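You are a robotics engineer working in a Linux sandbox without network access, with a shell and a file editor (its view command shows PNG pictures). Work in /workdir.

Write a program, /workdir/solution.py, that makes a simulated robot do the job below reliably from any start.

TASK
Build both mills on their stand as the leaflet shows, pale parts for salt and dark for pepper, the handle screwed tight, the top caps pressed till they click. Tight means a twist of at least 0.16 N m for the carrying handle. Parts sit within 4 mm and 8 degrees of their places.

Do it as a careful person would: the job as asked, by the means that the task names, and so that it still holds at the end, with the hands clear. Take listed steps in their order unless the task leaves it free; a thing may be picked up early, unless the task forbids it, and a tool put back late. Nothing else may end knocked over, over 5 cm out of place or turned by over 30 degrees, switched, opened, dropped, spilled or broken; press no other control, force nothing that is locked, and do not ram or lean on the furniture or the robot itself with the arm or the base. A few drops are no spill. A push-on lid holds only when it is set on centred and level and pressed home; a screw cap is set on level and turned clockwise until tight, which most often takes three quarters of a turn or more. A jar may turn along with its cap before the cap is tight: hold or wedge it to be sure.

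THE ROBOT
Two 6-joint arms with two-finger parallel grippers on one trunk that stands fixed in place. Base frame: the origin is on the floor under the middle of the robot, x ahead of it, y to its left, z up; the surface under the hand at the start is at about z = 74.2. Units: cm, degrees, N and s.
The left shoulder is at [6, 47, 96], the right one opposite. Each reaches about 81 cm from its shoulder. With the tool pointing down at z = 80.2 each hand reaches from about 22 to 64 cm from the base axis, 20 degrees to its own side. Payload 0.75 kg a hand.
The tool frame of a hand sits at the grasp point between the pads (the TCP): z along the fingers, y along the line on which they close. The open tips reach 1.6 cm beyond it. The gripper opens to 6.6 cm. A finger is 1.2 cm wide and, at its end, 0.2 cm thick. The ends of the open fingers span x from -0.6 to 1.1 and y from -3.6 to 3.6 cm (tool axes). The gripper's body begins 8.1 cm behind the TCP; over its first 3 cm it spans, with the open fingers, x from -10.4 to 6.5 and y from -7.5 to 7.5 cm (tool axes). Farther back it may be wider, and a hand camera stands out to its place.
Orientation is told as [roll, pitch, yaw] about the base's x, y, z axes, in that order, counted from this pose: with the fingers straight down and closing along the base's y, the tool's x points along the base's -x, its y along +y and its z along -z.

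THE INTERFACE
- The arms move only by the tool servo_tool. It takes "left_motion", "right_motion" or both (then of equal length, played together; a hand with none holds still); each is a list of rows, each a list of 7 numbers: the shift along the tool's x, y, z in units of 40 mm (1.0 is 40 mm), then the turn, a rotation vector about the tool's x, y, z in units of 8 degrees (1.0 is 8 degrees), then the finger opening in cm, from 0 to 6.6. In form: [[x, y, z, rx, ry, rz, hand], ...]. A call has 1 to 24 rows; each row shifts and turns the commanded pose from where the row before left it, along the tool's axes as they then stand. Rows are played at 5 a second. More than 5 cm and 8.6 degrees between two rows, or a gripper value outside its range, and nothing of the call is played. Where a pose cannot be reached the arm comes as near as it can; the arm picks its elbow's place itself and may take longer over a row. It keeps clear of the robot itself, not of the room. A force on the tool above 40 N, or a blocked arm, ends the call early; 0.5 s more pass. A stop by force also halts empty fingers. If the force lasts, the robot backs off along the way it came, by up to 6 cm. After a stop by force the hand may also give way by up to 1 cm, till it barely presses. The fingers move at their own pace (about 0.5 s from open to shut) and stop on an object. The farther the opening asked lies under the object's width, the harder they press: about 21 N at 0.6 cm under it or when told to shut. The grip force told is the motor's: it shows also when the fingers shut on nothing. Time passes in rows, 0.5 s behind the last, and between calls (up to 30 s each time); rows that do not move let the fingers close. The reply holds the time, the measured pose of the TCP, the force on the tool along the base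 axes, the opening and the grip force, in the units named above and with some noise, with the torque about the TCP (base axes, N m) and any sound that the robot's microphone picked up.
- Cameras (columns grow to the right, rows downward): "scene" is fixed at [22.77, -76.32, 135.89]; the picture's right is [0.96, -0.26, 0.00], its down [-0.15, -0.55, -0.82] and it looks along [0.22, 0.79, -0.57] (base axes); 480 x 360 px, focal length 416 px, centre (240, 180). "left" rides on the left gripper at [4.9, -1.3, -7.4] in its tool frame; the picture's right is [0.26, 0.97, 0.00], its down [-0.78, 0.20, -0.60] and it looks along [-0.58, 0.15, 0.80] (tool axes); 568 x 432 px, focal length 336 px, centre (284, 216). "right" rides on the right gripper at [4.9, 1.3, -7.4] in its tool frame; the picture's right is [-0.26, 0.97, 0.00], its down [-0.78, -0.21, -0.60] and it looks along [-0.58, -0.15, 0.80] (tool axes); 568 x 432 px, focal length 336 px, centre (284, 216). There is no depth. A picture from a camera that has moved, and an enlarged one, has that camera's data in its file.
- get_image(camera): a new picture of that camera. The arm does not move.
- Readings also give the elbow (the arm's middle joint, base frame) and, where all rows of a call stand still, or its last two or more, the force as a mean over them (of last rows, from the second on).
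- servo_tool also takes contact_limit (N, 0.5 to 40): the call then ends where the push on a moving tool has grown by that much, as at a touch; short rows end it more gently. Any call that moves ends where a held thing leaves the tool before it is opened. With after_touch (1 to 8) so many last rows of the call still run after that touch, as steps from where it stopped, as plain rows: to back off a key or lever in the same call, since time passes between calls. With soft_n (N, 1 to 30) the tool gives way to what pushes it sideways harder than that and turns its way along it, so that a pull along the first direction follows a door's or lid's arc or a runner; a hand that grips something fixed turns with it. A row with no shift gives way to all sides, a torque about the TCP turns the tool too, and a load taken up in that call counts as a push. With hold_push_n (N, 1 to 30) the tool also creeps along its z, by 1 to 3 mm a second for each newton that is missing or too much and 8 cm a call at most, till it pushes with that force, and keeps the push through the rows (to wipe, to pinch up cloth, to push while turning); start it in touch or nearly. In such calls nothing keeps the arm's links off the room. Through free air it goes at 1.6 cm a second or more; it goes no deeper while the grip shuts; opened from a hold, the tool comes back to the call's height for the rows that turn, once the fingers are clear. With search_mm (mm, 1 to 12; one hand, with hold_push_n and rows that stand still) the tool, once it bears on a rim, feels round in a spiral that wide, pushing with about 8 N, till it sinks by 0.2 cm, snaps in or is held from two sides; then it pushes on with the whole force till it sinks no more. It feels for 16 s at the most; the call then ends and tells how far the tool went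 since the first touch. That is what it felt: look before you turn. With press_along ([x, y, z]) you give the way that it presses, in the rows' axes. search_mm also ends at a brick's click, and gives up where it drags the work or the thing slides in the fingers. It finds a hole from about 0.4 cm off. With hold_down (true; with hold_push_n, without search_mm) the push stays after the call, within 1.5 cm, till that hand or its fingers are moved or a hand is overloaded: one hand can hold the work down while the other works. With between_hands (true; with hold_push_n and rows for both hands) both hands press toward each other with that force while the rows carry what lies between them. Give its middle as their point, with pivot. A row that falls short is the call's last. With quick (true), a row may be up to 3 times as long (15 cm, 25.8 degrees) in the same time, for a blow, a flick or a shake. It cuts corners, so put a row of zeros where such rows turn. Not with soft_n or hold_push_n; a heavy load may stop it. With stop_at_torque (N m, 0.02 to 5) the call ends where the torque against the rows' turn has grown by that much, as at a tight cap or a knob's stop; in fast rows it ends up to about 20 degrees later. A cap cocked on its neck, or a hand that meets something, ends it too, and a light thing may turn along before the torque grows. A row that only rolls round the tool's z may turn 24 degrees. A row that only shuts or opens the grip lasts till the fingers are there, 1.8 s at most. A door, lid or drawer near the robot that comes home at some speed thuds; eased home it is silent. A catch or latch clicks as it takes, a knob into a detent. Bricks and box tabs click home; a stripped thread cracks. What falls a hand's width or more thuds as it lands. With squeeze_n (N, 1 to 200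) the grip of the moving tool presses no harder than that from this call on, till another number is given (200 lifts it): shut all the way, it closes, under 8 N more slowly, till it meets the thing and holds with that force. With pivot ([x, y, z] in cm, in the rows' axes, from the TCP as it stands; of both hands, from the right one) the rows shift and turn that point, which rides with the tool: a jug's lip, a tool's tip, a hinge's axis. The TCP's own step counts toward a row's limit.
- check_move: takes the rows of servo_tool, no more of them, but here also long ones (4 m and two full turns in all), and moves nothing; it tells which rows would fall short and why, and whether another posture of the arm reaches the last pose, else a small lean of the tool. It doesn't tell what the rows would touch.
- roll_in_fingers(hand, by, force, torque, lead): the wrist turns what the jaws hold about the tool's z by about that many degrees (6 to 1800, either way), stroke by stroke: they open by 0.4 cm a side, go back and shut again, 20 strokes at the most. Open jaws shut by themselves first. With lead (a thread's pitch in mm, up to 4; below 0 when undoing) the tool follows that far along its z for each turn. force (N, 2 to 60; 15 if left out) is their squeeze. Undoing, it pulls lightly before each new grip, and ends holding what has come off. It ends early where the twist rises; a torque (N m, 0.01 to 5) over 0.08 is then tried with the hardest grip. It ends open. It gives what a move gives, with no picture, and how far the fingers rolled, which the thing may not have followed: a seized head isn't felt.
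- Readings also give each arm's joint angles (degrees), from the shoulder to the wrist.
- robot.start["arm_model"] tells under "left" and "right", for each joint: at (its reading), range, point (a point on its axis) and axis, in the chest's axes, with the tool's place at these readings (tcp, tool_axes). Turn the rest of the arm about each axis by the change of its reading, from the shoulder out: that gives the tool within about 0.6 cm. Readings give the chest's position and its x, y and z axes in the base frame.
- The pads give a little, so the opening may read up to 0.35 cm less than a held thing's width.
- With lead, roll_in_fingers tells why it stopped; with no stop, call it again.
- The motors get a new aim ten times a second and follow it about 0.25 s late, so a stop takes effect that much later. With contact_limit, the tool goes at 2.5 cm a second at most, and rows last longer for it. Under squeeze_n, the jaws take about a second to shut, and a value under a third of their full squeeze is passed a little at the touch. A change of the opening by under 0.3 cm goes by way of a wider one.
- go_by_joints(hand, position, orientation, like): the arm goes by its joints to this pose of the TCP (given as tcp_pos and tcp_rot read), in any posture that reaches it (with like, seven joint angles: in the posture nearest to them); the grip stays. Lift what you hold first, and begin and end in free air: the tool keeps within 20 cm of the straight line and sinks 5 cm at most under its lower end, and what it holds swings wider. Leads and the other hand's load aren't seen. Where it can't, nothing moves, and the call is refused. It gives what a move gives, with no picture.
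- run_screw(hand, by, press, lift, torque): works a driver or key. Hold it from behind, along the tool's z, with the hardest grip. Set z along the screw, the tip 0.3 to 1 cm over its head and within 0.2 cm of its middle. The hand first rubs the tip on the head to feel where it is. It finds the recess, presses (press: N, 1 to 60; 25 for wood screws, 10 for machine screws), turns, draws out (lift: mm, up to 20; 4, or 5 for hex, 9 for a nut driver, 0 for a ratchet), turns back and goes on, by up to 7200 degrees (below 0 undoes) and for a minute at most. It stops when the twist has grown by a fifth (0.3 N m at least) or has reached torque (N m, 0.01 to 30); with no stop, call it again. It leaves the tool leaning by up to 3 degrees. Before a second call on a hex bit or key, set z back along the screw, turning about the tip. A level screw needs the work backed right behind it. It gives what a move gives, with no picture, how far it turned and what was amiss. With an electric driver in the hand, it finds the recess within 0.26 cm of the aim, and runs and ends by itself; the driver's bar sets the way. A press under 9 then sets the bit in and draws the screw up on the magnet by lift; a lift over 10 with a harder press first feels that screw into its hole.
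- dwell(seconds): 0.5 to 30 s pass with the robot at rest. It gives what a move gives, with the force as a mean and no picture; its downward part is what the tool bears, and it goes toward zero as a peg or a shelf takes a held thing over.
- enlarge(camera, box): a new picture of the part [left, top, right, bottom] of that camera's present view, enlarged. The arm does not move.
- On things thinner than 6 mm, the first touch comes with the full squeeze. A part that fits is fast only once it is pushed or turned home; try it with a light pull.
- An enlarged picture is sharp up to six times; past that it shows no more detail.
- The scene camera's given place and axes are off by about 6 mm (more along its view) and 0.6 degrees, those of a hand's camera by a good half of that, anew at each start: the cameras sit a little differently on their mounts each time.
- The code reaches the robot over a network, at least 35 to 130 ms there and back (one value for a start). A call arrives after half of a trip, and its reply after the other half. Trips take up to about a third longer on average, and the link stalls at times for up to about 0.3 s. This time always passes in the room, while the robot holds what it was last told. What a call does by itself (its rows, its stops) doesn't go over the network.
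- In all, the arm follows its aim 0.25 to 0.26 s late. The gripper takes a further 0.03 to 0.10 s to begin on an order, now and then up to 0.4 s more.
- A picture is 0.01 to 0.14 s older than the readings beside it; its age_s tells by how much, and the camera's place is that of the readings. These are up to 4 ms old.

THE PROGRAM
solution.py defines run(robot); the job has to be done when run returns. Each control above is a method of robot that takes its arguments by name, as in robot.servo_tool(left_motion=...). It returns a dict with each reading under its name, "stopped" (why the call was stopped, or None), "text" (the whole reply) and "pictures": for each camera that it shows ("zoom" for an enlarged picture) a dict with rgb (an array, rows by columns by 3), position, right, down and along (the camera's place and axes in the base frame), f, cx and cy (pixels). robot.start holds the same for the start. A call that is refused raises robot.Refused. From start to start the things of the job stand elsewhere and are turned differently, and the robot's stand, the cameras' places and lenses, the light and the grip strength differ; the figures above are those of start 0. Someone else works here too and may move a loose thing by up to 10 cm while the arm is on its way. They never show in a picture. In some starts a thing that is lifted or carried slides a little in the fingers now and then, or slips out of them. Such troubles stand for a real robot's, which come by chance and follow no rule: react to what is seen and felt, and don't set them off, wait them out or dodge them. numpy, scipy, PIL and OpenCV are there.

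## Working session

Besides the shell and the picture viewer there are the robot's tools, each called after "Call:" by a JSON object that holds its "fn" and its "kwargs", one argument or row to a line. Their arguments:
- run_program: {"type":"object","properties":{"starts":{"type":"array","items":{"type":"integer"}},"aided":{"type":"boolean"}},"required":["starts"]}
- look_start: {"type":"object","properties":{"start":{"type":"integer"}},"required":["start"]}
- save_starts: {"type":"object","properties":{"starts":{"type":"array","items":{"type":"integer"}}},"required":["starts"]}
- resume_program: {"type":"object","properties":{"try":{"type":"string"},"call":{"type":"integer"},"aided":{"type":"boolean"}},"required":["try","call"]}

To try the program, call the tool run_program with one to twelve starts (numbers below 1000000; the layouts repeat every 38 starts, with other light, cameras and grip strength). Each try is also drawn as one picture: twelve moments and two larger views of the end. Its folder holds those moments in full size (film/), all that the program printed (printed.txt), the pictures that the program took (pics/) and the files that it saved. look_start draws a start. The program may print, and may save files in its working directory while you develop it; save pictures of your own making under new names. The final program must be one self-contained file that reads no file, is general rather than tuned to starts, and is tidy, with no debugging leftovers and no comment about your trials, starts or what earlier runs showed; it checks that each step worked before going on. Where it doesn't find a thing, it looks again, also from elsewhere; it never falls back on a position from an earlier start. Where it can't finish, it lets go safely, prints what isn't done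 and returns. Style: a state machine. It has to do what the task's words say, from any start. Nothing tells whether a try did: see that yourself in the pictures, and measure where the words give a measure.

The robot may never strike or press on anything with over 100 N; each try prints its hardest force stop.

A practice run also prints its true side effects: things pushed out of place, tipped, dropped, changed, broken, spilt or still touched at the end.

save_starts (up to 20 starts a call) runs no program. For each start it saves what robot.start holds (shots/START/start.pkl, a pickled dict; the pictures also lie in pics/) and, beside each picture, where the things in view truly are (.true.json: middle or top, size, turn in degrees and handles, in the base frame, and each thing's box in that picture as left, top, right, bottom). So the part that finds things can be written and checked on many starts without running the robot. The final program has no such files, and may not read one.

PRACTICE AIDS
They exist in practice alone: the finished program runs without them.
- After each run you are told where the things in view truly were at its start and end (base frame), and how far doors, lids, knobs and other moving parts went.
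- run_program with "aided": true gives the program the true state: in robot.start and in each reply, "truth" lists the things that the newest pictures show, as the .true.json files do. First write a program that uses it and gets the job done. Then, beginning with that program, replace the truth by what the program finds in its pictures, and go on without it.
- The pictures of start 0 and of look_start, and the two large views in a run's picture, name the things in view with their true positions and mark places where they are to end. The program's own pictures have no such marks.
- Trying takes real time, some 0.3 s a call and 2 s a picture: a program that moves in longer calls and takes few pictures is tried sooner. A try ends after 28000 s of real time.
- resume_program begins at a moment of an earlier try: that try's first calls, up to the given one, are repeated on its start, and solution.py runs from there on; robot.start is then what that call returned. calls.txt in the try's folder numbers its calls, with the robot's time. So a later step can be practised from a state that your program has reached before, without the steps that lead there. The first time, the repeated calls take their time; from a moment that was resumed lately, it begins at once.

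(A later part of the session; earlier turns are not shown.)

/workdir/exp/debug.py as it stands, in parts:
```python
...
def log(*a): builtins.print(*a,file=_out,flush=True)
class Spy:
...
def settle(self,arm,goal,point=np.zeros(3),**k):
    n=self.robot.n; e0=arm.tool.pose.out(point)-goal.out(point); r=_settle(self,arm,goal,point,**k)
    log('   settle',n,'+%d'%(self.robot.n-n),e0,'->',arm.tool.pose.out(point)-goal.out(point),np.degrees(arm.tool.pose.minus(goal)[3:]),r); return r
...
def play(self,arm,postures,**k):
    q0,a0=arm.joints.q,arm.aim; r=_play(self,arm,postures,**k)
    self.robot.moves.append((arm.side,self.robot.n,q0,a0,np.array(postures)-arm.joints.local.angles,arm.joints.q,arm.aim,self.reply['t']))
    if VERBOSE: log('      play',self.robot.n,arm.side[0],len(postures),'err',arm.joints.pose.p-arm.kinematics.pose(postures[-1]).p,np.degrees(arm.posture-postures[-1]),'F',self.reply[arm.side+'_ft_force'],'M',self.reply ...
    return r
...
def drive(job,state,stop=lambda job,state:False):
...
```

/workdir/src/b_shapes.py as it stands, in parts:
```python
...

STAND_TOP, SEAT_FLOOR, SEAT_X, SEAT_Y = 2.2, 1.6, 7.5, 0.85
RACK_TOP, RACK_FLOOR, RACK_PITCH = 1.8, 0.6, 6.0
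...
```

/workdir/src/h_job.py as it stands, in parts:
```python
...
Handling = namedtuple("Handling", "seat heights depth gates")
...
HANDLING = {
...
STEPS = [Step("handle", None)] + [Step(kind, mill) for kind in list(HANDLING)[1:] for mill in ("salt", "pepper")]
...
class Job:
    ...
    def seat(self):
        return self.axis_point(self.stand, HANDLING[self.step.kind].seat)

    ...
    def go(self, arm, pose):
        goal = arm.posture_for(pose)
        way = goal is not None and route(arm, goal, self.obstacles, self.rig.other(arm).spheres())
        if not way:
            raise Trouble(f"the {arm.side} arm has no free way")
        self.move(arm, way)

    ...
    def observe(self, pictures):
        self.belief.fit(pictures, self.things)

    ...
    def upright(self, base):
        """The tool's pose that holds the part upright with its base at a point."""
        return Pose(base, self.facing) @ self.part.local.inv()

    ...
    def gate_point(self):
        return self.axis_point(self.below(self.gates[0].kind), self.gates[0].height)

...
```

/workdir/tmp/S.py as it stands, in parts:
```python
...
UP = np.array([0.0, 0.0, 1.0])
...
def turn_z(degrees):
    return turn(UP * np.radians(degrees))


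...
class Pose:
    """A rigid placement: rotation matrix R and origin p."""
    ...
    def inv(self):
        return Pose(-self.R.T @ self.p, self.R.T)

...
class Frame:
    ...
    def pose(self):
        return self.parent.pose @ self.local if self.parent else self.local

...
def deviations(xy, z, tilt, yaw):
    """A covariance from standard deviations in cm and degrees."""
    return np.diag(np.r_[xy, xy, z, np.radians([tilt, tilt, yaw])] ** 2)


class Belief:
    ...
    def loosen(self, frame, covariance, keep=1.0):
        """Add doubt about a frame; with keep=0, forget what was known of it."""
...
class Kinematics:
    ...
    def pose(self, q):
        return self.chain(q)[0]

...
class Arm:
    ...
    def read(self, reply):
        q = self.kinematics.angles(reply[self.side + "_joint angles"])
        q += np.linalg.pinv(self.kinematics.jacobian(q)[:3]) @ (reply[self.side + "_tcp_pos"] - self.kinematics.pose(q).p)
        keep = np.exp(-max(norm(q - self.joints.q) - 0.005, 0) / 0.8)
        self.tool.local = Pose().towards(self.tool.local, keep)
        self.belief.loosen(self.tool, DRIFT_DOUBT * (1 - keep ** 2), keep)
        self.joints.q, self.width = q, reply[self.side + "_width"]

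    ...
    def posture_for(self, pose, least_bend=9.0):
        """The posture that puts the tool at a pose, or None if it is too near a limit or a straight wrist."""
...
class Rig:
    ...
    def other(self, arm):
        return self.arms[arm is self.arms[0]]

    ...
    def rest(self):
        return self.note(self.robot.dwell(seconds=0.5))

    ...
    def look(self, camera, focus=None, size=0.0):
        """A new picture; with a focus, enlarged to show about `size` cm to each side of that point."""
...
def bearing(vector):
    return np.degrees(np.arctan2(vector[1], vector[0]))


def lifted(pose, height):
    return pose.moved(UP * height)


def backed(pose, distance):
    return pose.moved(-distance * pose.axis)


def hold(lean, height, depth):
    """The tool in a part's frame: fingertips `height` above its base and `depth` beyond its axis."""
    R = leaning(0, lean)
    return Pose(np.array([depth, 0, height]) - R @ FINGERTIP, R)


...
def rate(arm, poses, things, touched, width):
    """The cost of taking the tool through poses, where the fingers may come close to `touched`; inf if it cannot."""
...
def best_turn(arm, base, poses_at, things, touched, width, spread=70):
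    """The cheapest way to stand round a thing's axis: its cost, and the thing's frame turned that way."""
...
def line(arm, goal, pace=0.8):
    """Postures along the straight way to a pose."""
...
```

```bash
cd /workdir && cat src/f_plan.py src/h_job.py
```

```text
# --------------------------------------------------------------------------------------
# Planning grips and ways
# --------------------------------------------------------------------------------------

FINGERTIP = np.array([1.0, 0.0, 1.6])
FINGERS = 2 * len(FINGER_SPHERES)


class Trouble(Exception):
    """A step did not go as it should."""


def gaps(spheres, things):
    """How far each sphere stays from the things and the table."""
    flat = spheres.reshape(-1, 4)
    distance = flat[:, 2] - TABLE
    for thing in things:
        pose = thing.pose
        near = flat[:, 2] - flat[:, 3] < pose.p[2] + thing.shape.height + thing.shape.radius + 4
        distance[near] = np.minimum(distance[near], thing.shape.distance(pose.into(flat[near, :3])))
    return (distance - flat[:, 3]).reshape(spheres.shape[:-1])


def arm_gap(spheres, others):
    """The least distance between two sets of spheres."""
    return (cdist(spheres[:, :3], others[:, :3]) - spheres[:, 3:] - others[:, 3]).min()


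def bearing(vector):
    return np.degrees(np.arctan2(vector[1], vector[0]))


def lifted(pose, height):
    return pose.moved(UP * height)


def backed(pose, distance):
    return pose.moved(-distance * pose.axis)


def hold(lean, height, depth):
    """The tool in a part's frame: fingertips `height` above its base and `depth` beyond its axis."""
    R = leaning(0, lean)
    return Pose(np.array([depth, 0, height]) - R @ FINGERTIP, R)


def awkwardness(postures, arm):
    """What speaks against working finely in these postures."""
    read = np.degrees(np.array(postures) - arm.joints.local.angles)
    return (np.maximum(20 - read[:, 4].min(), 0) / 8) ** 2 + (np.maximum(45 - read[:, 2].min(), 0) / 12) ** 2 \
        + (np.abs(read[:, 3]).max() / 130) ** 2


def rate(arm, poses, things, touched, width):
    """The cost of taking the tool through poses, where the fingers may come close to `touched`; inf if it cannot."""
    postures = []
    for pose in poses:
        postures.append(arm.posture_for(pose))
        if postures[-1] is None:
            return np.inf
    spheres = np.array([arm.spheres(q, width) for q in postures])
    body = gaps(spheres[:, FINGERS:], things).min()
    fingers = gaps(spheres[:, :FINGERS], [thing for thing in things if thing not in touched]).min()
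    if body < 0.35 or fingers < 0.1:
        return np.inf
    return awkwardness(postures, arm) + 1.5 * max(2.2 - body, 0) ** 2 + 2 * max(0.8 - fingers, 0) ** 2


def best_turn(arm, base, poses_at, things, touched, width, spread=70):
    """The cheapest way to stand round a thing's axis: its cost, and the thing's frame turned that way."""
    ahead = bearing(base.R.T @ (base.p - arm.kinematics.shoulder))
    best = (np.inf, base)
    for change in sorted(range(-spread, spread + 1, 10), key=abs):
        frame, cost = base @ Pose(R=turn_z(ahead + change)), (change / 70) ** 2
        if cost < best[0]:
            best = min(best, (cost + rate(arm, poses_at(frame), things, touched, width), frame), key=lambda pair: pair[0])
    return best


def line(arm, goal, pace=0.8):
    """Postures along the straight way to a pose."""
    start = arm.tool.pose
    count = int(max(norm(goal.p - start.p), np.degrees(norm(goal.minus(start)[3:])) / 3) / pace) + 1
    postures = [arm.posture_for(start.towards(goal, (k + 1) / count), 3.0) for k in range(count)]
    if any(q is None for q in postures):
        raise Trouble("a straight move is out of reach")
    return postures


def raised(arm, q, height):
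    """The posture with the tool lifted to a height, drawn in as far as that takes."""
    pose = arm.kinematics.pose(q)
    if pose.p[2] >= height:
        return q
    inward = unit((arm.kinematics.shoulder - pose.p) * [1, 1, 0])
    for pull in range(0, 16, 2):
        higher = arm.posture_for(lifted(pose, height - pose.p[2]).moved(pull * inward))
        if higher is not None:
            return higher
    return q


def route(arm, goal, things, other, pace=2.6):
    """Postures to the goal on the lowest way that keeps clear; None if there is none."""
    start, best = arm.posture, (-0.9, None)
    width = max(arm.width, arm.opening)
    lowest = min(arm.kinematics.pose(q).p[2] for q in (start, goal))
    for height in np.arange(lowest, TABLE + 48, 3.0):
        stops = [start, raised(arm, start, height), raised(arm, goal, height), goal]
        legs = [(a, b) for a, b in zip(stops, stops[1:]) if a is not b]
        fine = [start] + [q for a, b in legs for q in eased(a, b, 1.5, arm)]
        spheres = np.array([np.vstack([arm.spheres(q, width), arm.load(q)]) for q in fine])
        clear = np.minimum(gaps(spheres, things).min(1), [arm_gap(s, other) - 2 for s in spheres])
        gone = np.r_[0, np.cumsum(norm(np.diff(spheres[:, 0, :3], axis=0), axis=1))]
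        wanted = np.minimum(np.minimum(clear[0] + 0.15 * gone, clear[-1] + 0.15 * (gone[-1] - gone)) - 0.3, 2.0)
        spare = (clear - wanted).min()
        if spare > best[0] and clear.min() > min(clear[0], clear[-1], 0.9) - 0.3:
            best = (spare, [q for a, b in legs for q in eased(a, b, pace, arm) + [b]][:-1])
        if spare >= 0:
            break
    return best[1]


def viewing(arm, focus, heading, slope, distance):
    """The tool's pose that has the hand's camera look down at a point, clear of the fingers."""
    R = leaning(heading - 9 * arm.sign * np.cos(np.radians(slope)), 64 - slope)
    sight = turn_z(heading) @ [np.cos(np.radians(slope)), 0, -np.sin(np.radians(slope))]
    return Pose(focus - distance * sight - R @ arm.camera.local.p, R)


# --------------------------------------------------------------------------------------
# The job
# --------------------------------------------------------------------------------------

Handling = namedtuple("Handling", "seat heights depth gates")
Gate = namedtuple("Gate", "kind height play")
Step = namedtuple("Step", "kind mill")

# seat: the part's base above the stand's underside; heights, depth: where the fingertips take it;
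# gates: the narrow places that its base passes on the way down.
ROD_TIP = SHAPES["spindle"].height
HANDLING = {
    "handle": Handling(STAND_TOP, (13.9,), 0.3, [Gate("stand", 4.0, 0.1)]),
    "foot": Handling(SEAT_FLOOR, (0.75,), 0.1, [Gate("stand", STAND_TOP, 0.1)]),
    "spindle": Handling(2.0, (10.0, 7.0), 0.4, [Gate("foot", 1.3, 0.1)]),
    "spring": Handling(4.4, (0.4,), 0.1, [Gate("spindle", ROD_TIP, 0.1)]),
    "ring": Handling(2.0, (1.5,), 0.1, [Gate("spindle", ROD_TIP, 0.5), Gate("foot", 1.8, 0.1)]),
    "barrel": Handling(3.4, (4.2,), 0.3, [Gate("spindle", ROD_TIP, 0.5), Gate("ring", 2.8, 0.1)]),
    "collar": Handling(9.8, (0.65,), 0.1, [Gate("spindle", ROD_TIP, 0.1), Gate("barrel", 7.0, 0.1)]),
    "head": Handling(11.4, (0.6,), 0.2, [Gate("spindle", ROD_TIP, 0.1)]),
    "cap": Handling(14.6, (0.4,), 0.1, [Gate("spindle", ROD_TIP, 0.1)]),
}
MILLS = {"salt": -SEAT_X, "pepper": SEAT_X, None: 0.0}
STEPS = [Step("handle", None)] + [Step(kind, mill) for kind in list(HANDLING)[1:] for mill in ("salt", "pepper")]


def standing(kind, xy=0.1):
    """The doubt about a thing that stands on something."""
    return deviations(xy, 0.03, 2.0 if kind == "head" else 0.2, 4 * xy if kind in ("stand", "rack") else 0.01)


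class Job:
    def __init__(self, robot):
        self.rig = Rig(robot)
        self.belief, self.arms = self.rig.belief, self.rig.arms
        self.things, self.built, self.todo, self.arm = [], {}, list(STEPS), self.arms[0]

    # ---- helpers ----

    @property
    def step(self):
        return self.todo[0]

    @property
    def loose(self):
        return [thing for thing in self.things if thing.kind in HANDLING and thing not in self.built.values()]

    @property
    def obstacles(self):
        return [thing for thing in self.things if all(thing is not arm.held for arm in self.arms)]

    def below(self, kind):
        return self.stand if kind == "stand" else self.built[Step(kind, self.step.mill)]

    def mill(self):
        return [self.stand] + [thing for step, thing in self.built.items() if step.mill == self.step.mill]

    def axis_point(self, thing, height):
        offset = [MILLS[self.step.mill], SEAT_Y] if thing is self.stand else [0, 0]
        return thing.pose.out([*offset, height])

    def seat(self):
        return self.axis_point(self.stand, HANDLING[self.step.kind].seat)

    def opening_for(self, part):
        height = HANDLING[part.kind].heights[0] + 0.3
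        return min(2 * max(r for r, low, high in part.shape.bulk[:, :3] if low <= height <= high) + 2.2, OPEN)

    def go(self, arm, pose):
        goal = arm.posture_for(pose)
        way = goal is not None and route(arm, goal, self.obstacles, self.rig.other(arm).spheres())
        if not way:
            raise Trouble(f"the {arm.side} arm has no free way")
        self.move(arm, way)

    def go_home(self, arm):
        home = Pose([24, 33 * arm.sign, TABLE + 30], leaning(-38 * arm.sign, 15))
        if norm(arm.tool.pose.p - home.p) > 3:
            self.go(arm, home)

    def observe(self, pictures):
        self.belief.fit(pictures, self.things)

    def attach(self, thing, parent, doubt):
        thing.local, thing.parent = parent.pose.inv() @ thing.pose if parent else thing.pose, parent
        self.belief.loosen(thing, doubt, keep=0)

    def watch(self, arm, focus, ignored):
        """Bring an idle hand's camera to where it sees a point across the other hand's view."""
        worker = self.rig.other(arm)
        busy = np.vstack([worker.spheres(), worker.spheres()[:-14] - [0, 0, worker.tool.pose.p[2] - self.seat()[2] - 1, 0]])
        own_view = bearing(focus - worker.camera.pose.p)
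        choices = []
        for change, slope, distance in product(range(-60, 61, 15), (15, 28, 42), (22, 29)):
            heading = bearing(focus - arm.kinematics.shoulder) + change
            pose = viewing(arm, focus, heading, slope, distance)
            q = arm.posture_for(pose)
            if q is None:
                continue
            spheres = arm.spheres(q)
            if gaps(spheres, self.obstacles).min() < 2 or arm_gap(spheres, busy) < 4:
                continue
            sight = np.c_[np.linspace(focus, pose.out(arm.camera.local.p), 16)[2:], np.zeros(14)]
            free = min(gaps(sight, [thing for thing in self.obstacles if thing not in ignored]).min(), arm_gap(sight[1:], worker.spheres()) + 1)
            across = abs(np.sin(np.radians(abs(heading - own_view) - 10)))
            choices.append((3 * across + 0.6 * min(free, 2.5) - 0.03 * distance - abs(slope - 25) / 40 - abs(change) / 120, pose))
        for _, pose in sorted(choices, key=lambda choice: -choice[0])[:4]:
            try:
                return self.go(arm, pose)
            except Trouble:
                continue

    # ---- states ----

    def choose(self):
        if not self.todo:
            return self.finish
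        kind, mill = self.step
        parts = [thing for thing in self.loose if thing.kind == kind and thing.mill in (None, mill)]
        self.part = part = max(parts, key=lambda thing: thing.pose.p[1] * (-1 if mill == "pepper" else 1))
        handling, width, seat = HANDLING[kind], self.opening_for(part), self.seat()
        others = [thing for thing in self.things if thing is not part]
        rise = self.axis_point(self.below(handling.gates[0].kind), handling.gates[0].height)[2] + 1.5 - seat[2]
        best = np.inf
        for arm, height, lean in product(self.arms, handling.heights, range(15, 80, 5)):
            grip = hold(lean, height, handling.depth)
            cost = abs(lean - 35) / 100 + 1.5 * (arm.sign * MILLS[mill] > 0)
            picking, frame = best_turn(arm, Pose(part.pose.p), lambda f: [f @ grip, backed(f @ grip, 3), backed(f @ grip, 6.5),
                                                                       lifted(f @ grip, 4)], self.things, [part], width)
            if cost + picking < best:
                placing, _ = best_turn(arm, Pose(seat), lambda f: self.placing(f @ grip, rise), others, self.mill(), width)
                if cost + picking + placing < best:
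                    best, self.arm, self.grip, self.facing = cost + picking + placing, arm, grip, frame.R
        if best == np.inf:
            raise Trouble(f"no hand can take the {kind}")
        self.rise = rise
        return self.approach

    def placing(self, pose, rise):
        return [pose, lifted(pose, rise / 2), lifted(pose, rise), backed(pose, 4)]

    def grasp_pose(self):
        return Pose(self.part.pose.p, self.facing) @ self.grip

    def approach(self):
        arm, part = self.arm, self.part
        self.go_home(self.rig.other(arm))
        arm.opening = self.opening_for(part)
        self.go(arm, backed(self.grasp_pose(), 6.5))
        self.belief.loosen(part, standing(part.kind, 0.15))
        self.observe([self.rig.look(arm.camera)])
        self.rig.play(arm, line(arm, backed(self.grasp_pose(), 2.5)))
        self.observe([self.rig.look(arm.camera)])
        return self.grasp

    def grasp(self):
        arm, part, goal = self.arm, self.part, self.grasp_pose()
        self.rig.rest()
        self.rig.play(arm, line(arm, goal))
        self.rig.settle(arm, goal, FINGERTIP, across=0.15, height=0.12)
        self.rig.grip(arm, 0)
        part.local = Pose(part.pose.p, self.facing)
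        self.attach(part, arm.tool, np.diag(np.r_[0.15, 0.06, 0.15, np.radians([1.0, 2.0, 1.0])] ** 2))
        part.local.p[1] = 0
        arm.held, self.held_width = part, arm.width
        self.move(arm, line(arm, lifted(arm.tool.pose, 3)))
        return self.carry

    def move(self, arm, postures, **options):
        through = self.rig.play(arm, postures, **options)
        if self.arm.held and self.arm.width < self.held_width - 0.3:
            raise Trouble(f"the {self.part.kind} slipped out")
        if not through:
            raise Trouble(self.rig.reply["stopped"])

    def upright(self, base):
        """The tool's pose that holds the part upright with its base at a point."""
        return Pose(base, self.facing) @ self.part.local.inv()

    def carry(self):
        arm, part = self.arm, self.part
        grip = part.local.inv()
        _, frame = best_turn(arm, Pose(self.seat()), lambda f: self.placing(f @ grip, self.rise), self.obstacles, self.mill(), self.opening_for(part))
        self.facing, self.gates, self.misses = frame.R, list(HANDLING[part.kind].gates), 0
        self.go(arm, self.upright(self.seat() + UP * (self.rise + 0.5)))
        return self.align

    def gate_point(self):
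        return self.axis_point(self.below(self.gates[0].kind), self.gates[0].height)

    def align(self):
        arm, part, gate = self.arm, self.part, self.gates[0]
        watcher = self.rig.other(arm)
        if gate.play > 0.3:
            self.rig.settle(arm, self.upright(self.gate_point() + UP * 1.5), part.local.p, across=gate.play, height=0.7)
            return self.thread
        self.lower_to(self.gate_point() + UP * 1.0)
        if not self.misses:
            self.watch(watcher, self.gate_point() + UP * 0.8, self.mill())
        self.belief.loosen(part, deviations(0.1, 0.1, 1.0, 1.0))
        for thing in self.mill():
            self.belief.loosen(thing, deviations(0.05, 0.01, 0.3 if thing.kind == "spindle" else 0.05, 0.1))
        for _ in range(3):
            before = self.gate_point() - part.pose.p
            self.observe([self.rig.look(arm.camera), self.rig.look(watcher.camera, self.gate_point() + UP * 0.8, 4.5)])
            change = norm(self.gate_point() - part.pose.p - before)
            self.rig.rest()
            self.rig.settle(arm, self.upright(self.gate_point() + UP * 0.5), part.local.p, across=gate.play)
            if change < 0.25:
                break
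        return self.thread

    def lower_to(self, base, **options):
        """Take the held part down to a point, in stages."""
        arm, part = self.arm, self.part
        start = part.pose.p
        count = int(norm(base - start) / 3.0) + 1
        for k in range(count):
            self.move(arm, line(arm, self.upright(start + (base - start) * (k + 1) / count), 0.4), **options)

    def thread(self):
        part, gate = self.part, self.gate_point()
        depth = min(1.1, gate[2] - self.seat()[2] + 0.4)
        self.lower_to(gate - UP * depth, touching=True)
        if part.pose.p[2] > gate[2] - 0.28:
            self.misses += 1
            if self.misses > 3:
                raise Trouble(f"the {part.kind} does not go on")
            return self.align
        self.gates.pop(0)
        self.misses = 0
        return self.align if self.gates else self.lower

    def lower(self):
        arm, part = self.arm, self.part
        guide = self.below(HANDLING[part.kind].gates[-1].kind)
        seat = self.axis_point(guide, self.seat()[2] - guide.pose.p[2])
        if part.pose.p[2] > seat[2] + 1.5:
            self.lower_to(seat + UP * 1.0)
        if part.pose.p[2] > seat[2] + 0.15:
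            self.lower_to(seat - UP * 0.3, touching=True)
        return self.release

    def release(self):
        arm, part = self.arm, self.part
        self.rig.grip(arm, self.opening_for(part))
        arm.held = None
        self.attach(part, self.stand, deviations(0.1, 0.15, 1.0, 0.01))
        self.built[self.step] = part
        self.move(arm, line(arm, backed(arm.tool.pose, 4)))
        return self.inspect

    def inspect(self):
        self.observe([self.rig.look(self.arm.camera), self.rig.look(self.rig.other(self.arm).camera, self.part.middle, 8)])
        self.todo.pop(0)
        return self.choose

    def finish(self):
        for arm in self.arms:
            self.go_home(arm)

    def run(self, state=None):
        state = state or self.survey
        while state:
            state = state()
```

```bash
cd /workdir && cat exp/debug.py exp/aided.py exp/r1.py exp/r2.py dev.py build.py
```

```text
import pickle, builtins, os, time, traceback, sys
np.set_printoptions(precision=2,suppress=True,linewidth=200)
_out=open('out.txt','w')
def log(*a): builtins.print(*a,file=_out,flush=True)
class Spy:
    def __init__(s,robot): s.__dict__.update(robot=robot,start=robot.start,Refused=robot.Refused,n=0,last=None,truth=robot.start.get('truth'),moves=[])
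    def __getattr__(s,name):
        def call(**k):
            r=getattr(s.robot,name)(**k); s.n+=1; s.last=r
            if r.get('truth'): s.truth=r['truth']
            extra=[l for l in r['text'].split('\n') if l and not l.startswith(('left','right','t:','chest','stop'))] if name not in('get_image','enlarge') else []
            if r.get('stopped') or extra: log('   !!',s.n,name,r.get('stopped'),[e[:200] for e in extra if not e.startswith('truth')])
            return r
        return call
def overlay(pic,things):
    im=pic.rgb.copy(); im[pic.blind>0,2]=np.minimum(im[pic.blind>0,2].astype(int)+35,255)
    for t in things:
        for u in Outline(pic,t,things,7.0).uv: cv2.circle(im,tuple(int(v) for v in np.round(u*8)),7,(255,0,0),-1,cv2.LINE_AA,3)
    return im if pic.camera.parent is None else im[::-1,::-1]
def truth_of(job,thing):
    c=[t for t in job.rig.robot.truth or [] if t['name'].split()[-1]==thing.kind]
    if not c: return ''
    t=min(c,key=lambda t:norm(t['centre']-thing.middle)); return 'true %s tilt %s err %s'%(t['centre'],t['tilt'],thing.middle-t['centre'])
os.makedirs('ov',exist_ok=True); os.makedirs('ck',exist_ok=True)
_observe=Job.observe
def observe(self,pictures,*a,**k):
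    part=getattr(self,'part',None); n=self.rig.robot.n; b=part.pose if part else None
    if DUMP: checkpoint(self,'obs',pictures)
    r=_observe(self,pictures,*a,**k)
    for i,p in enumerate(pictures):
        cv2.imwrite('ov/%04d_%d.jpg'%(n,i),overlay(p,self.things)[:,:,::-1])
    if part:
        show=[part]+([t for t in self.mill() if t is not part][-3:] if self.todo and part.parent else [])
        log('   see',n,*['%s:%s'%(t.kind,'/'.join('%.2f(%d)'%(o.support(),len(o)) for o in (Outline(p,t,self.things) for p in pictures))) for t in show],'moved',part.pose.p-b.p,'tilt %.1f'%np.degrees(np.arccos(min(1,part.pose.axis[2]))),truth_of(self,part))
    return r
Job.observe=observe
_settle=Rig.settle
def settle(self,arm,goal,point=np.zeros(3),**k):
    n=self.robot.n; e0=arm.tool.pose.out(point)-goal.out(point); r=_settle(self,arm,goal,point,**k)
    log('   settle',n,'+%d'%(self.robot.n-n),e0,'->',arm.tool.pose.out(point)-goal.out(point),np.degrees(arm.tool.pose.minus(goal)[3:]),r); return r
Rig.settle=settle
_play=Rig.play
def play(self,arm,postures,**k):
    q0,a0=arm.joints.q,arm.aim; r=_play(self,arm,postures,**k)
    self.robot.moves.append((arm.side,self.robot.n,q0,a0,np.array(postures)-arm.joints.local.angles,arm.joints.q,arm.aim,self.reply['t']))
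    if VERBOSE: log('      play',self.robot.n,arm.side[0],len(postures),'err',arm.joints.pose.p-arm.kinematics.pose(postures[-1]).p,np.degrees(arm.posture-postures[-1]),'F',self.reply[arm.side+'_ft_force'],'M',self.reply[arm.side+'_ft_torque'],'w',arm.width,self.reply[arm.side+'_grasp_force'])
    return r
Rig.play=play
VERBOSE=True; DUMP=False
class Pick(pickle.Pickler):
    def persistent_id(s,o): return 'robot' if isinstance(o,Spy) else None
    def reducer_override(s,o):
        if isinstance(o,type) and globals().get(o.__name__) is o and o.__module__!='builtins' and not o.__module__.startswith(('scipy','collections','itertools')): return eval,('__import__("builtins").NS["%s"]'%o.__name__,)
        return NotImplemented
builtins.NS=globals()
def checkpoint(job,name,extra=None):
    with open('ck/%04d_%s.pkl'%(job.rig.robot.n,name),'wb') as f: Pick(f).dump((job,name,job.rig.robot.n,extra))
def restore(path,spy):
    u=pickle.Unpickler(open(path,'rb')); u.persistent_load=lambda _:spy
    job,name,n,extra=u.load(); spy.n=n; return job,getattr(job,name)
def drive(job,state,stop=lambda job,state:False):
    t0=time.time()
    try:
        while state and not stop(job,state):
            log(job.rig.robot.n,state.__name__,job.todo[0][:] if job.todo else '','t=%.0f real=%.0f cpu=%.0f'%(job.rig.reply['t'],time.time()-t0,time.process_time()))
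            checkpoint(job,state.__name__); name=state.__name__; state=job.advance(state) if hasattr(job,'advance') else state()
            if name=='choose' and hasattr(job,'grip'): log('   plan',job.arm.side,job.part.kind,job.part.pose.p,'lean %.0f heading %.0f'%(np.degrees(np.arccos(-job.grip.axis[2])),bearing(job.facing[:,0])))
    except Exception: log(traceback.format_exc()); builtins.print(traceback.format_exc()[-300:])
    pickle.dump(job.rig.robot.moves,open('moves.pkl','wb'))
VIEWS=((40,8,-45,50),(35,24,-75,60),(50,24,-90,60),(45,8,-90,60),(33,10,-15,80),(40,16,30,60),(50,24,60,60))
def survey(self):
    RAW=[]; TR={}
    def learn():
        for t in self.rig.robot.truth:
            k=t['name'].split()[-1]; TR[t['name'],tuple(t['centre'])]=t
            if k in SHAPES and not any(o.kind==k and norm(o.middle-t['centre'])<1.5 for o in self.things):
                z=t['centre'][2]-SHAPES[k].height/2
                th=Thing(k,Pose([*t['centre'][:2],TABLE if z<TABLE+.3 else TABLE+RACK_FLOOR],turn_z(t['yaw'])))
                th.mill={'salt':'salt','pepper':'pepper'}.get(t['name'].split()[0]); self.things.append(th); self.belief.loosen(th,standing(k))
                if k=='stand': self.stand=th
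                if t['name']=='pepper spindle':
                    th=Thing('rack',Pose([*t['centre'][:2],TABLE],turn_z(t['yaw']))); self.things.append(th); self.belief.loosen(th,standing('rack',.2))
    def snap(camera,*a):
        r=self.rig.reply; p=self.rig.look(camera,*a); learn()
        RAW.append((self.rig.cameras[camera],{k:v for k,v in r.items() if k!='pictures'},dict(rgb=p.rgb,f=p.f,cx=p.centre[0]+.5,cy=p.centre[1]+.5))); return p
    learn()
    for arm in self.arms: self.go_home(arm)
    self.observe([snap(self.rig.scene,np.array([x,y,TABLE+3]),14) for x in (36,58) for y in (-20,18)])
    for arm in self.arms:
        shots=[]; g=arm.sign
        for x,y,h,sl in VIEWS:
            self.go(arm,viewing(arm,np.array([x,y*g,TABLE]),h*g,sl,38)); shots.append(snap(arm.camera)); self.observe(shots[-1:])
        pic=Picture(dict(rgb=np.max([s.rgb for s in shots],0),f=shots[0].f,cx=shots[0].centre[0]+.5,cy=shots[0].centre[1]+.5),arm.camera)
        fingers=Thing('open fingers',Pose(),arm.tool); b=arm.camera.local.p; self.belief.fit([pic],[fingers])
        log('fingers',Outline(pic,fingers).support(),b,arm.camera.local.p,np.degrees(arm.joints.local.angles))
        self.go_home(arm)
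    pickle.dump((self.rig.robot.start,RAW,list(TR.values())),open('raw.pkl','wb'))
    log([(t.kind,t.pose.p) for t in self.things])
    return self.choose
Job.survey=survey
def advance(self,state):
    try: return state()
    except Trouble as e:
        log('TROUBLE',e); self.troubles=getattr(self,'troubles',0)+1
        if self.troubles>6: raise
        arm,part=self.arm,self.part
        if arm.held and arm.width>self.held_width-.3:
            if self.gates and state.__name__ in('thread','align'): self.gates=[]; return self.release
            raise
        arm.held=None; self.rig.grip(arm,self.opening_for(part)); self.rig.play(arm,line(arm,backed(arm.tool.pose,1))); self.rig.rest(); self.rig.play(arm,line(arm,backed(arm.tool.pose,5)))
        self.attach(part,None,standing(part.kind,.2)); self.rig.look(arm.camera)
        t=min([t for t in self.rig.robot.truth if t['name'].split()[-1]==part.kind],key=lambda t:norm((t['centre']-part.middle)[:2])); log('refound',t)
        part.local=Pose(t['centre']-UP*part.shape.height/2)
        if t['tilt']>10: self.todo.pop(0)
        return self.choose
Job.advance=advance
_thread=Job.thread
def thread(self):
    g=self.gate_point(); k=self.gates[0].kind; p0=self.part.pose.p-g; r=_thread(self); log('   THREAD',self.part.kind,k,p0,'->',self.part.pose.p-g,'above seat %.2f'%(self.part.pose.p[2]-self.seat()[2]),r.__name__); return r
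Job.thread=thread
_release=Job.release
def release(self):
    log('   RELEASE',self.part.kind,self.part.pose.p-self.seat()); return _release(self)
Job.release=release
_inspect=Job.inspect
def inspect(self):
    s=self.seat(); r=_inspect(self); log('   RESULT',self.part.kind,self.part.pose.p-s,'stand',self.stand.pose.p,truth_of(self,self.part)); return r
Job.inspect=inspect
def run(robot):
    job=Job(Spy(robot)); job.todo=STEPS[1:-2]
    drive(job,job.survey)
def tr(job):
    return [(t['name'].split()[-1],t['centre'],t['yaw'],t['tilt'],*[(k,v) for k,v in t.items() if k not in('name','centre','yaw','tilt','size','foot_top_z')]) for t in job.rig.robot.last.get('truth',[]) if t['name'].split()[-1] in('stand','handle')]
def sweep(job,arm,grip,base):
    ahead=bearing(base-arm.kinematics.shoulder); others=[t for t in job.things if t is not job.part]
    ok=[h for h in range(-55,56,5) if rate(arm,[Pose(base+UP*u,turn_z(ahead+h))@grip for u in (0,4.5)],others,[],5.0)<2.5]
    runs=np.split(ok,np.where(np.diff(ok)>5)[0]+1) if ok else [[0]]
    r=max(runs,key=len); return ahead+r[0],ahead+r[-1]
def carry(self):
    arm, part = self.arm, self.part
    self.lo,self.hi=sweep(self,arm,part.local.inv(),self.seat()); log('sweep',self.lo,self.hi)
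    self.lo=max(self.lo,self.hi-120)
    self.facing, self.gates, self.misses = turn_z(self.hi), list(HANDLING[part.kind].gates), 0
    self.go(arm, self.upright(self.seat() + UP * (self.rise + 0.5)))
    return self.align
Job.carry=carry
def thread(self):
    part,arm=self.part,self.arm; w=self.rig.other(arm)
    def rep(tag): log(tag,'base',part.pose.p-self.seat(),'F',self.rig.reply[arm.side+'_ft_force'],'M',self.rig.reply[arm.side+'_ft_torque'],tr(self))
    for k in range(7):
        self.lower_to(part.pose.p-UP*0.5,touching=True); rep('down')
        if self.rig.reply[arm.side+'_ft_force'][2]>8: break
    self.observe([self.rig.look(w.camera,self.gate_point(),5)])
    return self.screw
Job.thread=thread
def screw(self):
    part,arm=self.part,self.arm; w=self.rig.other(arm); base=self.seat()*[1,1,0]+UP*part.pose.p[2]; total=0
    def rep(tag): log(tag,'base',part.pose.p-self.seat(),'F',self.rig.reply[arm.side+'_ft_force'],'M',self.rig.reply[arm.side+'_ft_torque'],'w',arm.width,tr(self))
    def arc(a,b,pace): return [arm.posture_for(Pose(base,turn_z(h))@part.local.inv(),3) for h in np.linspace(a,b,int(abs(a-b)/pace)+2)[1:]]
    for stroke in range(STROKES):
        hs=np.linspace(self.hi,self.lo,5)
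        for a,b in zip(hs,hs[1:]):
            ok=self.rig.play(arm,arc(a,b,4),touching=True,stop_at_torque=0.4); total+=a-b; rep('turn %d'%total)
            if not ok: break
        self.rig.look(w.camera,self.gate_point(),9)
        self.rig.grip(arm,5.0); rep('open')
        if not ok: break
        self.rig.play(arm,arc(self.lo,self.hi,7)); self.rig.settle(arm,Pose(base,turn_z(self.hi))@part.local.inv(),across=0.15); rep('back')
        self.rig.grip(arm,0); rep('shut')
    self.rig.play(arm,line(arm,backed(arm.tool.pose,4))); log(self.rig.reply['text'])
Job.screw=screw
STROKES=8
def run(robot):
    job=Job(Spy(robot)); job.todo=STEPS[:1]
    drive(job,job.survey)
import pickle, numpy as np, cv2, json
from scipy.spatial.transform import Rotation as Rot
from PIL import Image
def camR(p): return np.array([p['right'],p['down'],p['along']]).T
def proj(p,X,R=None,C=None):
    R=camR(p) if R is None else R; C=p['position'] if C is None else C
    Q=(np.asarray(X,float)-C)@R
    return np.stack([p['cx']+p['f']*Q[...,0]/Q[...,2],p['cy']+p['f']*Q[...,1]/Q[...,2]],-1),Q[...,2]
def circ(c,r,z,n=48):
    a=np.linspace(0,2*np.pi,n,endpoint=False); return np.stack([c[0]+r*np.cos(a),c[1]+r*np.sin(a),z+0*a],1)
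def tile(ims,out,cols):
    h=max(i.shape[0] for i in ims); w=max(i.shape[1] for i in ims); rows=(len(ims)+cols-1)//cols
    M=np.zeros((h*rows,w*cols,3),np.uint8)
    for k,i in enumerate(ims):
        if i.ndim==2: i=np.dstack([i]*3)
        M[(k//cols)*h:(k//cols)*h+i.shape[0],(k%cols)*w:(k%cols)*w+i.shape[1]]=i
    Image.fromarray(M).save(out)
def loadpic(path):
    p=json.load(open(path.replace('.png','.json')))
    p={k:(np.array(v) if isinstance(v,list) else v) for k,v in p.items()}
    p['rgb']=np.array(Image.open(path).convert('RGB')); return p
import build
open('/workdir/tmp/S.py','w').write(build.source())
import sys; sys.path.insert(0,'/workdir/tmp')
import S
from S import *
np.set_printoptions(precision=2,suppress=True,linewidth=160)
def truth_things(T):
    out=[]
    for t in T:
        k=t['name'].split()[-1]; c=t['centre']; h=SHAPES[k].height
        z=c[2]-h/2
        if abs(z-TABLE)<0.11 and t['foot_top_z'][0]>74.05: z=TABLE
        th=Thing(k,Pose([c[0],c[1],z],turn_z(t['yaw']))); th.name=t['name']; th.tilt=t['tilt']; out.append(th)
    return out
class FakeRobot:
    def __init__(s,start): s.start=start
def start_of(n): return pickle.load(open(f'/workdir/shots/{n}/start.pkl','rb'))
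def prior(kind): return deviations(0.1,0.03,2 if kind=='head' else 0.15,0.4 if kind in('stand','rack') else 0.01)
def cam_pose(p):
    u,_,v=np.linalg.svd(camR(p)); return Pose(p['position'],u@v)
def draw(pic,things,scale=1,others=(),flip=False,col=(255,0,0),spacing=5.0):
    im=cv2.resize(pic.rgb,None,fx=scale,fy=scale,interpolation=cv2.INTER_CUBIC)
    b=cv2.resize(pic.blind,None,fx=scale,fy=scale,interpolation=cv2.INTER_NEAREST)>0
    im[b,2]=np.minimum(im[b,2].astype(int)+50,255)
    for t in things:
        o=Outline(pic,t,list(things)+list(others),spacing)
        for u in o.uv: cv2.circle(im,tuple(int(v) for v in np.round(((u+0.5)*scale-0.5)*8)),6,col,-1,cv2.LINE_AA,3)
    return np.ascontiguousarray(im[::-1,::-1]) if flip else im
def finger_mask(rgb):
    m=(rgb.max(2)<48).astype(np.uint8); m=cv2.morphologyEx(m,cv2.MORPH_OPEN,np.ones((9,9),np.uint8))
    n,l=cv2.connectedComponents(m); keep=[k for k in set(l[-1])|set(l[:,0])|set(l[:,-1]) if k]
    return cv2.dilate(np.isin(l,keep).astype(np.uint8),np.ones((9,9),np.uint8))
R0=np.diag([-1.,1,-1])
def tcp_of(r,s): return Pose(r[s+'_tcp_pos'],Rot.from_euler('xyz',r[s+'_tcp_rot'],degrees=True).as_matrix()@R0)
import glob
def layout(n):
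    T={}
    for f in glob.glob(f'/workdir/shots/{n%38}/pics/*.true.json'):
        j=json.load(open(f)); j=j if isinstance(j,list) else j.get('things',j)
        for t in j: T[t['name'],tuple(t['centre'])]=t
    return [t for t in T.values()]
import glob,sys
def source(extra=(),upto='z'):
    return ''.join(open(f).read() for f in sorted(glob.glob('/workdir/src/*.py')) if f.split('/')[-1][0]<=upto)+''.join('\n\n'+open(f).read() for f in extra)
if __name__=='__main__':
    open('/workdir/solution.py','w').write(source(sys.argv[1:]))
```

```bash
cd /workdir && ls runs runs/016_start0 runs/016_start0/film && grep -v "play " runs/016_start0/out.txt | cut -c1-260 | tail -60
```

```text
runs:
002_start1
004_start0
005_start0
006_start0
006_start4
007_start0
008_start0
009_start0
009_start5
010_start0
010_start5
011_start0
012_start0
012_start1
013_start0
014_start0
014_start1
014_start2
015_start0
015_start2
016_start0
016_start2
016_start7

runs/016_start0:
calls.txt
ck
film
film.png
moves.pkl
out.txt
ov
pics
printed.txt
raw.pkl
solution.py

runs/016_start0/film:
00_0s.png
01_8s.png
02_20s.png
03_29s.png
04_36s.png
05_52s.png
06_58s.png
07_69s.png
08_75s.png
09_80s.png
10_91s.png
11_93s.png
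0 survey ('handle', None) t=0 real=0 cpu=0
fingers 0.9783227806904748 [ 4.79 -1.35 -7.56] [ 4.71 -1.43 -7.23] [ 1.42  0.07 -0.71 -2.61  2.26  4.75]
fingers 0.9865053269492163 [ 4.88  1.25 -7.34] [ 4.71  1.27 -7.33] [-0.88 -0.3   0.09  2.26  0.24 -2.96]
[('stand', array([49.22, -5.45, 74.29])), ('foot', array([30.22,  2.46, 74.12])), ('spindle', array([61.55,  0.54, 74.65])), ('spring', array([39.4 , -6.92, 74.15])), ('ring', array([30.34, 16.71, 74.17])), ('barrel', array([60.88, 12.32, 74.16])), ('collar', 
36 choose ('handle', None) t=52 real=77 cpu=5
   plan right handle [ 62.61 -26.25  74.18] lean 35 heading 20
36 approach ('handle', None) t=52 real=77 cpu=5
   see 38 handle:0.76(92) moved [-0.07  0.02  0.  ] tilt 0.1 true [62.5, -26.2, 82.4] tilt 0 err [ 0.05 -0.03  0.04]
   see 40 handle:0.73(100) moved [-0.03 -0.    0.  ] tilt 0.1 true [62.5, -26.2, 82.4] tilt 0 err [ 0.02 -0.02  0.04]
40 grasp ('handle', None) t=58 real=84 cpu=5
   settle 42 +0 [ 0.1  -0.04 -0.02] -> [ 0.1  -0.04 -0.02] [ 0.05 -0.14 -0.01] True
44 carry ('handle', None) t=64 real=90 cpu=5
sweep -11.690564930538848 98.30943506946116
45 align ('handle', None) t=69 real=98 cpu=5
   see 49 handle:0.64(79)/0.76(202) stand:0.85(24)/0.55(201) moved [-0.07  0.11 -0.08] tilt 1.3 true [50.3, -5.3, 87.4] tilt 1 err [ 0.06 -0.05  0.06]
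   settle 50 +1 [0.4  0.32 0.45] -> [ 0.04 -0.04  0.03] [ 0.17 -0.04 -0.35] True
51 thread ('handle', None) t=77 real=111 cpu=6
down base [0.25 0.   1.98] F [-2.5, -2.0, 1.1] M [-0.22, 0.13, 0.14] [('stand', [49.2, -5.5, 76.1], -90.0, 0), ('handle', [50.2, -5.5, 86.7], -29.0, 0)]
down base [0.27 0.06 1.69] F [-20.4, -13.0, -2.3] M [-0.04, -0.13, -0.13] [('stand', [49.3, -5.5, 76.1], -90.0, 0), ('handle', [50.3, -5.4, 86.4], -30.0, 1)]
down base [0.45 0.44 1.68] F [-7.7, -4.7, 3.7] M [0.08, -0.09, -0.15] [('stand', [49.3, -5.5, 76.1], -90.0, 0), ('handle', [50.5, -5.3, 86.4], -30.0, 1)]
down base [0.56 0.74 1.67] F [-19.7, -12.6, 1.4] M [0.07, 0.05, -0.16] [('stand', [49.3, -5.5, 76.1], -90.0, 0), ('handle', [50.5, -5.1, 86.4], -30.0, 2)]
down base [0.64 0.97 1.65] F [-19.2, -12.7, 2.1] M [-0.05, 0.2, -0.05] [('stand', [49.3, -5.5, 76.1], -90.0, 0), ('handle', [50.6, -5.0, 86.4], -29.0, 3)]
down base [0.83 1.45 1.58] F [-12.4, -8.9, 3.5] M [0.01, 0.28, 0.01] [('stand', [49.3, -5.5, 76.1], -90.0, 0), ('handle', [50.7, -4.7, 86.4], -29.0, 5)]
down base [1.13 1.49 1.57] F [-11.4, -8.0, 1.8] M [-0.05, 0.31, 0.01] [('stand', [49.3, -5.5, 76.1], -90.0, 0), ('handle', [50.9, -4.6, 86.4], -30.0, 6)]
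   see 59 handle:0.15(199) stand:0.48(226) moved [0.02 0.04 0.01] tilt 0.6 true [50.9, -4.6, 86.4] tilt 6 err [ 0.24  0.6  -0.08]
59 screw ('handle', None) t=84 real=123 cpu=6
turn 27 base [0.26 0.13 1.67] F [17.1, 11.4, -0.9] M [-0.02, 0.24, 0.11] w 2.86 [('stand', [49.3, -5.5, 76.1], -90.0, 0), ('handle', [50.1, -5.6, 86.4], -56.0, 2)]
turn 55 base [0.02 0.11 1.68] F [13.7, 13.0, 0.4] M [-0.24, 0.29, -0.01] w 2.86 [('stand', [49.3, -5.5, 76.1], -90.0, 0), ('handle', [49.9, -5.5, 86.4], -84.0, 2)]
   !! 62 servo_tool stopped in row 6 (right hand): the torque grew by the amount asked; the commanded pose is now the measured one []
turn 82 base [ 0.65 -0.54  1.71] F [7.1, 6.7, 3.6] M [-0.23, 0.02, -0.06] w 2.86 [('stand', [49.3, -5.5, 76.1], -90.0, 0), ('handle', [50.4, -6.0, 86.4], -99.0, 1)]
open base [ 0.51 -0.5   1.64] F [6.8, 8.0, 0.7] M [-0.07, -0.02, 0.01] w 4.98 [('stand', [49.3, -5.5, 76.1], -90.0, 0), ('handle', [50.5, -6.6, 86.3], -95.0, 5)]
t: 93.0
left_tcp_pos: [40.37, -0.01, 86.65]
left_tcp_rot: [-2.3, -37.8, -40.6]
left_ft_force: [-2.2, 2.3, -1.0]
left_ft_torque: [-0.21, -0.1, -0.1]
left_width: 6.58
left_grasp_force: 0.1
left_joint angles: [56.3, 31.7, 0.0, 90.5, -19.9, 21.8, 31.0]
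left_elbow: [17.26, 29.7, 118.1]
right_tcp_pos: [48.57, -6.55, 97.58]
right_tcp_rot: [0.1, -36.3, 26.6]
right_ft_force: [11.3, 11.6, -0.3]
right_ft_torque: [0.19, -0.12, 0.06]
right_width: 4.98
right_grasp_force: 0.1
right_joint angles: [47.6, 25.5, 0.0, 77.6, -17.7, 43.8, 30.2]
right_elbow: [17.99, -33.61, 120.38]
right joints allow a turn about the tool's z of: [140.0, -200.0]
chest position: [-0.01, 0.0, 96.0]
chest axes: [[1.0, 0.0, 0.0], [0.0, 1.0, 0.0], [0.0, 0.0, 1.0]]
```

View /workdir/start0/pics/000_scene.png

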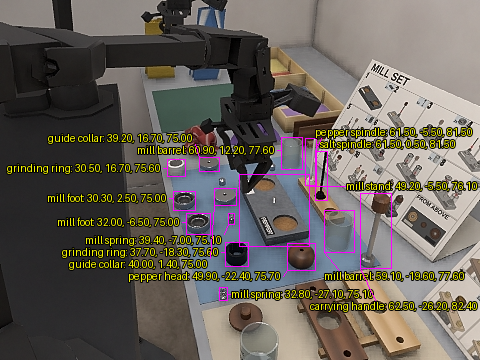

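```bash
cd /workdir && python3 - <<'E'
import re
p='src/b_shapes.py'; s=open(p).read()
s=s.replace("STAND_TOP, SEAT_FLOOR, SEAT_X, SEAT_Y = 2.2, 1.6, 7.5, 0.85","STAND_TOP, SEAT_FLOOR, SEAT_X, SEAT_Y = 2.4, 1.65, 7.5, 0.85")
open(p,'w').write(s)
p='src/h_job.py'; s=open(p).read()
for a,b in (('Handling(2.0,','Handling(2.05,'),('Handling(4.4,','Handling(4.4,'),('Handling(3.4,','Handling(3.45,'),('Handling(9.8,','Handling(9.85,'),('Handling(11.4,','Handling(11.45,'),('Handling(14.6,','Handling(14.65,')): s=s.replace(a,b)
open(p,'w').write(s)
E
cat > exp/r3.py <<'E'
def tr(job):
    return [(t['name'].split()[-1],t['centre'],t['yaw'],t['tilt']) for t in job.rig.robot.truth or [] if t['name'].split()[-1] in('stand','handle')]
def sweep(job,arm,grip,base):
    ahead=bearing(base-arm.kinematics.shoulder); others=[t for t in job.things if t is not job.part]
    ok=[h for h in range(-55,56,5) if rate(arm,[Pose(base+UP*u,turn_z(ahead+h))@grip for u in (0,4.5)],others,[],5.0)<2.5]
    runs=np.split(ok,np.where(np.diff(ok)>5)[0]+1) if ok else [[0]]
    r=max(runs,key=len); return ahead+r[0],ahead+r[-1]
def choose(self):
    self.part=part=[t for t in self.loose if t.kind=='handle'][0]; seat=self.seat(); best=np.inf; self.rise=3.1
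    for arm,lean in product(self.arms,range(15,70,5)):
        grip=hold(lean,13.9,0.3)
        picking, frame = best_turn(arm, Pose(part.pose.p), lambda f: [f @ grip, backed(f @ grip, 3), backed(f @ grip, 6.5), lifted(f @ grip, 5)], self.things, [part], 5.2)
        if picking<best:
            lo,hi=sweep(self,arm,grip,seat); cost=picking+(110-(hi-lo))/15+lean/100
            if cost<best: best, self.arm, self.grip, self.facing = cost, arm, grip, frame.R
    return self.approach
Job.choose=choose
def carry(self):
    arm, part = self.arm, self.part
    self.lo,self.hi=sweep(self,arm,part.local.inv(),self.seat()); log('sweep',self.lo,self.hi)
    self.facing, self.gates, self.misses = turn_z((self.hi+self.lo)/2), list(HANDLING[part.kind].gates), 0
    self.go(arm, self.upright(self.seat() + UP * (self.rise + 0.5)))
    return self.align
Job.carry=carry
_thread=Job.thread
def thread(self):
    g=self.gate_point(); p0=self.part.pose.p-g; r=_thread(self); log('   THREAD',p0,'->',self.part.pose.p-g,r.__name__,tr(self)); return r
Job.thread=thread
def release(self):
    self.total=0; self.at=(self.hi+self.lo)/2; self.yaw0=[t[2] for t in tr(self) if t[0]=='stand'][0]
    self.belief.loosen(self.part,deviations(.1,.1,1,1)); self.observe([self.rig.look(self.rig.other(self.arm).camera,self.gate_point(),6)])
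    return self.screw
Job.release=release
def screw(self):
    part,arm=self.part,self.arm; w=self.rig.other(arm); grip=self.grip
    def rep(tag): log(tag,'base',(arm.tool.pose@grip.inv()).p-self.seat(),'F',self.rig.reply[arm.side+'_ft_force'],'M',self.rig.reply[arm.side+'_ft_torque'],'w',arm.width,tr(self))
    def arc(a,b,pace,z): return [arm.posture_for(Pose(self.seat()+UP*z,turn_z(h))@grip,3) for h in np.linspace(a,b,int(abs(a-b)/pace)+2)[1:]]
    hs=np.linspace(self.at,self.lo,3); z=0.4-self.total/3000
    for a,b in zip(hs,hs[1:]):
        self.rig.play(arm,arc(a,b,5,z-0.3),touching=True); self.total+=a-b; rep('turn %d'%self.total)
        yaw=[t[2] for t in tr(self) if t[0]=='stand']
        if yaw and abs(yaw[0]-self.yaw0)>10: self.total=9999; break
    self.rig.grip(arm,5.0); arm.held=None
    self.belief.loosen(self.stand,deviations(.1,.001,.01,2)); self.rig.look(w.camera,self.gate_point(),5); self.observe([self.rig.look(w.camera)])
    if self.total>2000:
        self.rig.play(arm,line(arm,backed(arm.tool.pose,4))); return None
    self.rig.rest()
    self.rig.play(arm,arc(b,self.hi,7,z)); self.rig.settle(arm,Pose(self.seat()+UP*z,turn_z(self.hi))@grip,across=0.15,height=0.3); self.at=self.hi
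    self.rig.grip(arm,0); rep('shut')
    return self.screw
Job.screw=screw
def run(robot):
    job=Job(Spy(robot)); job.todo=STEPS[:1]
    drive(job,job.survey)
E
python3 build.py exp/debug.py exp/aided.py exp/r3.py
```

```text
(no output)
```

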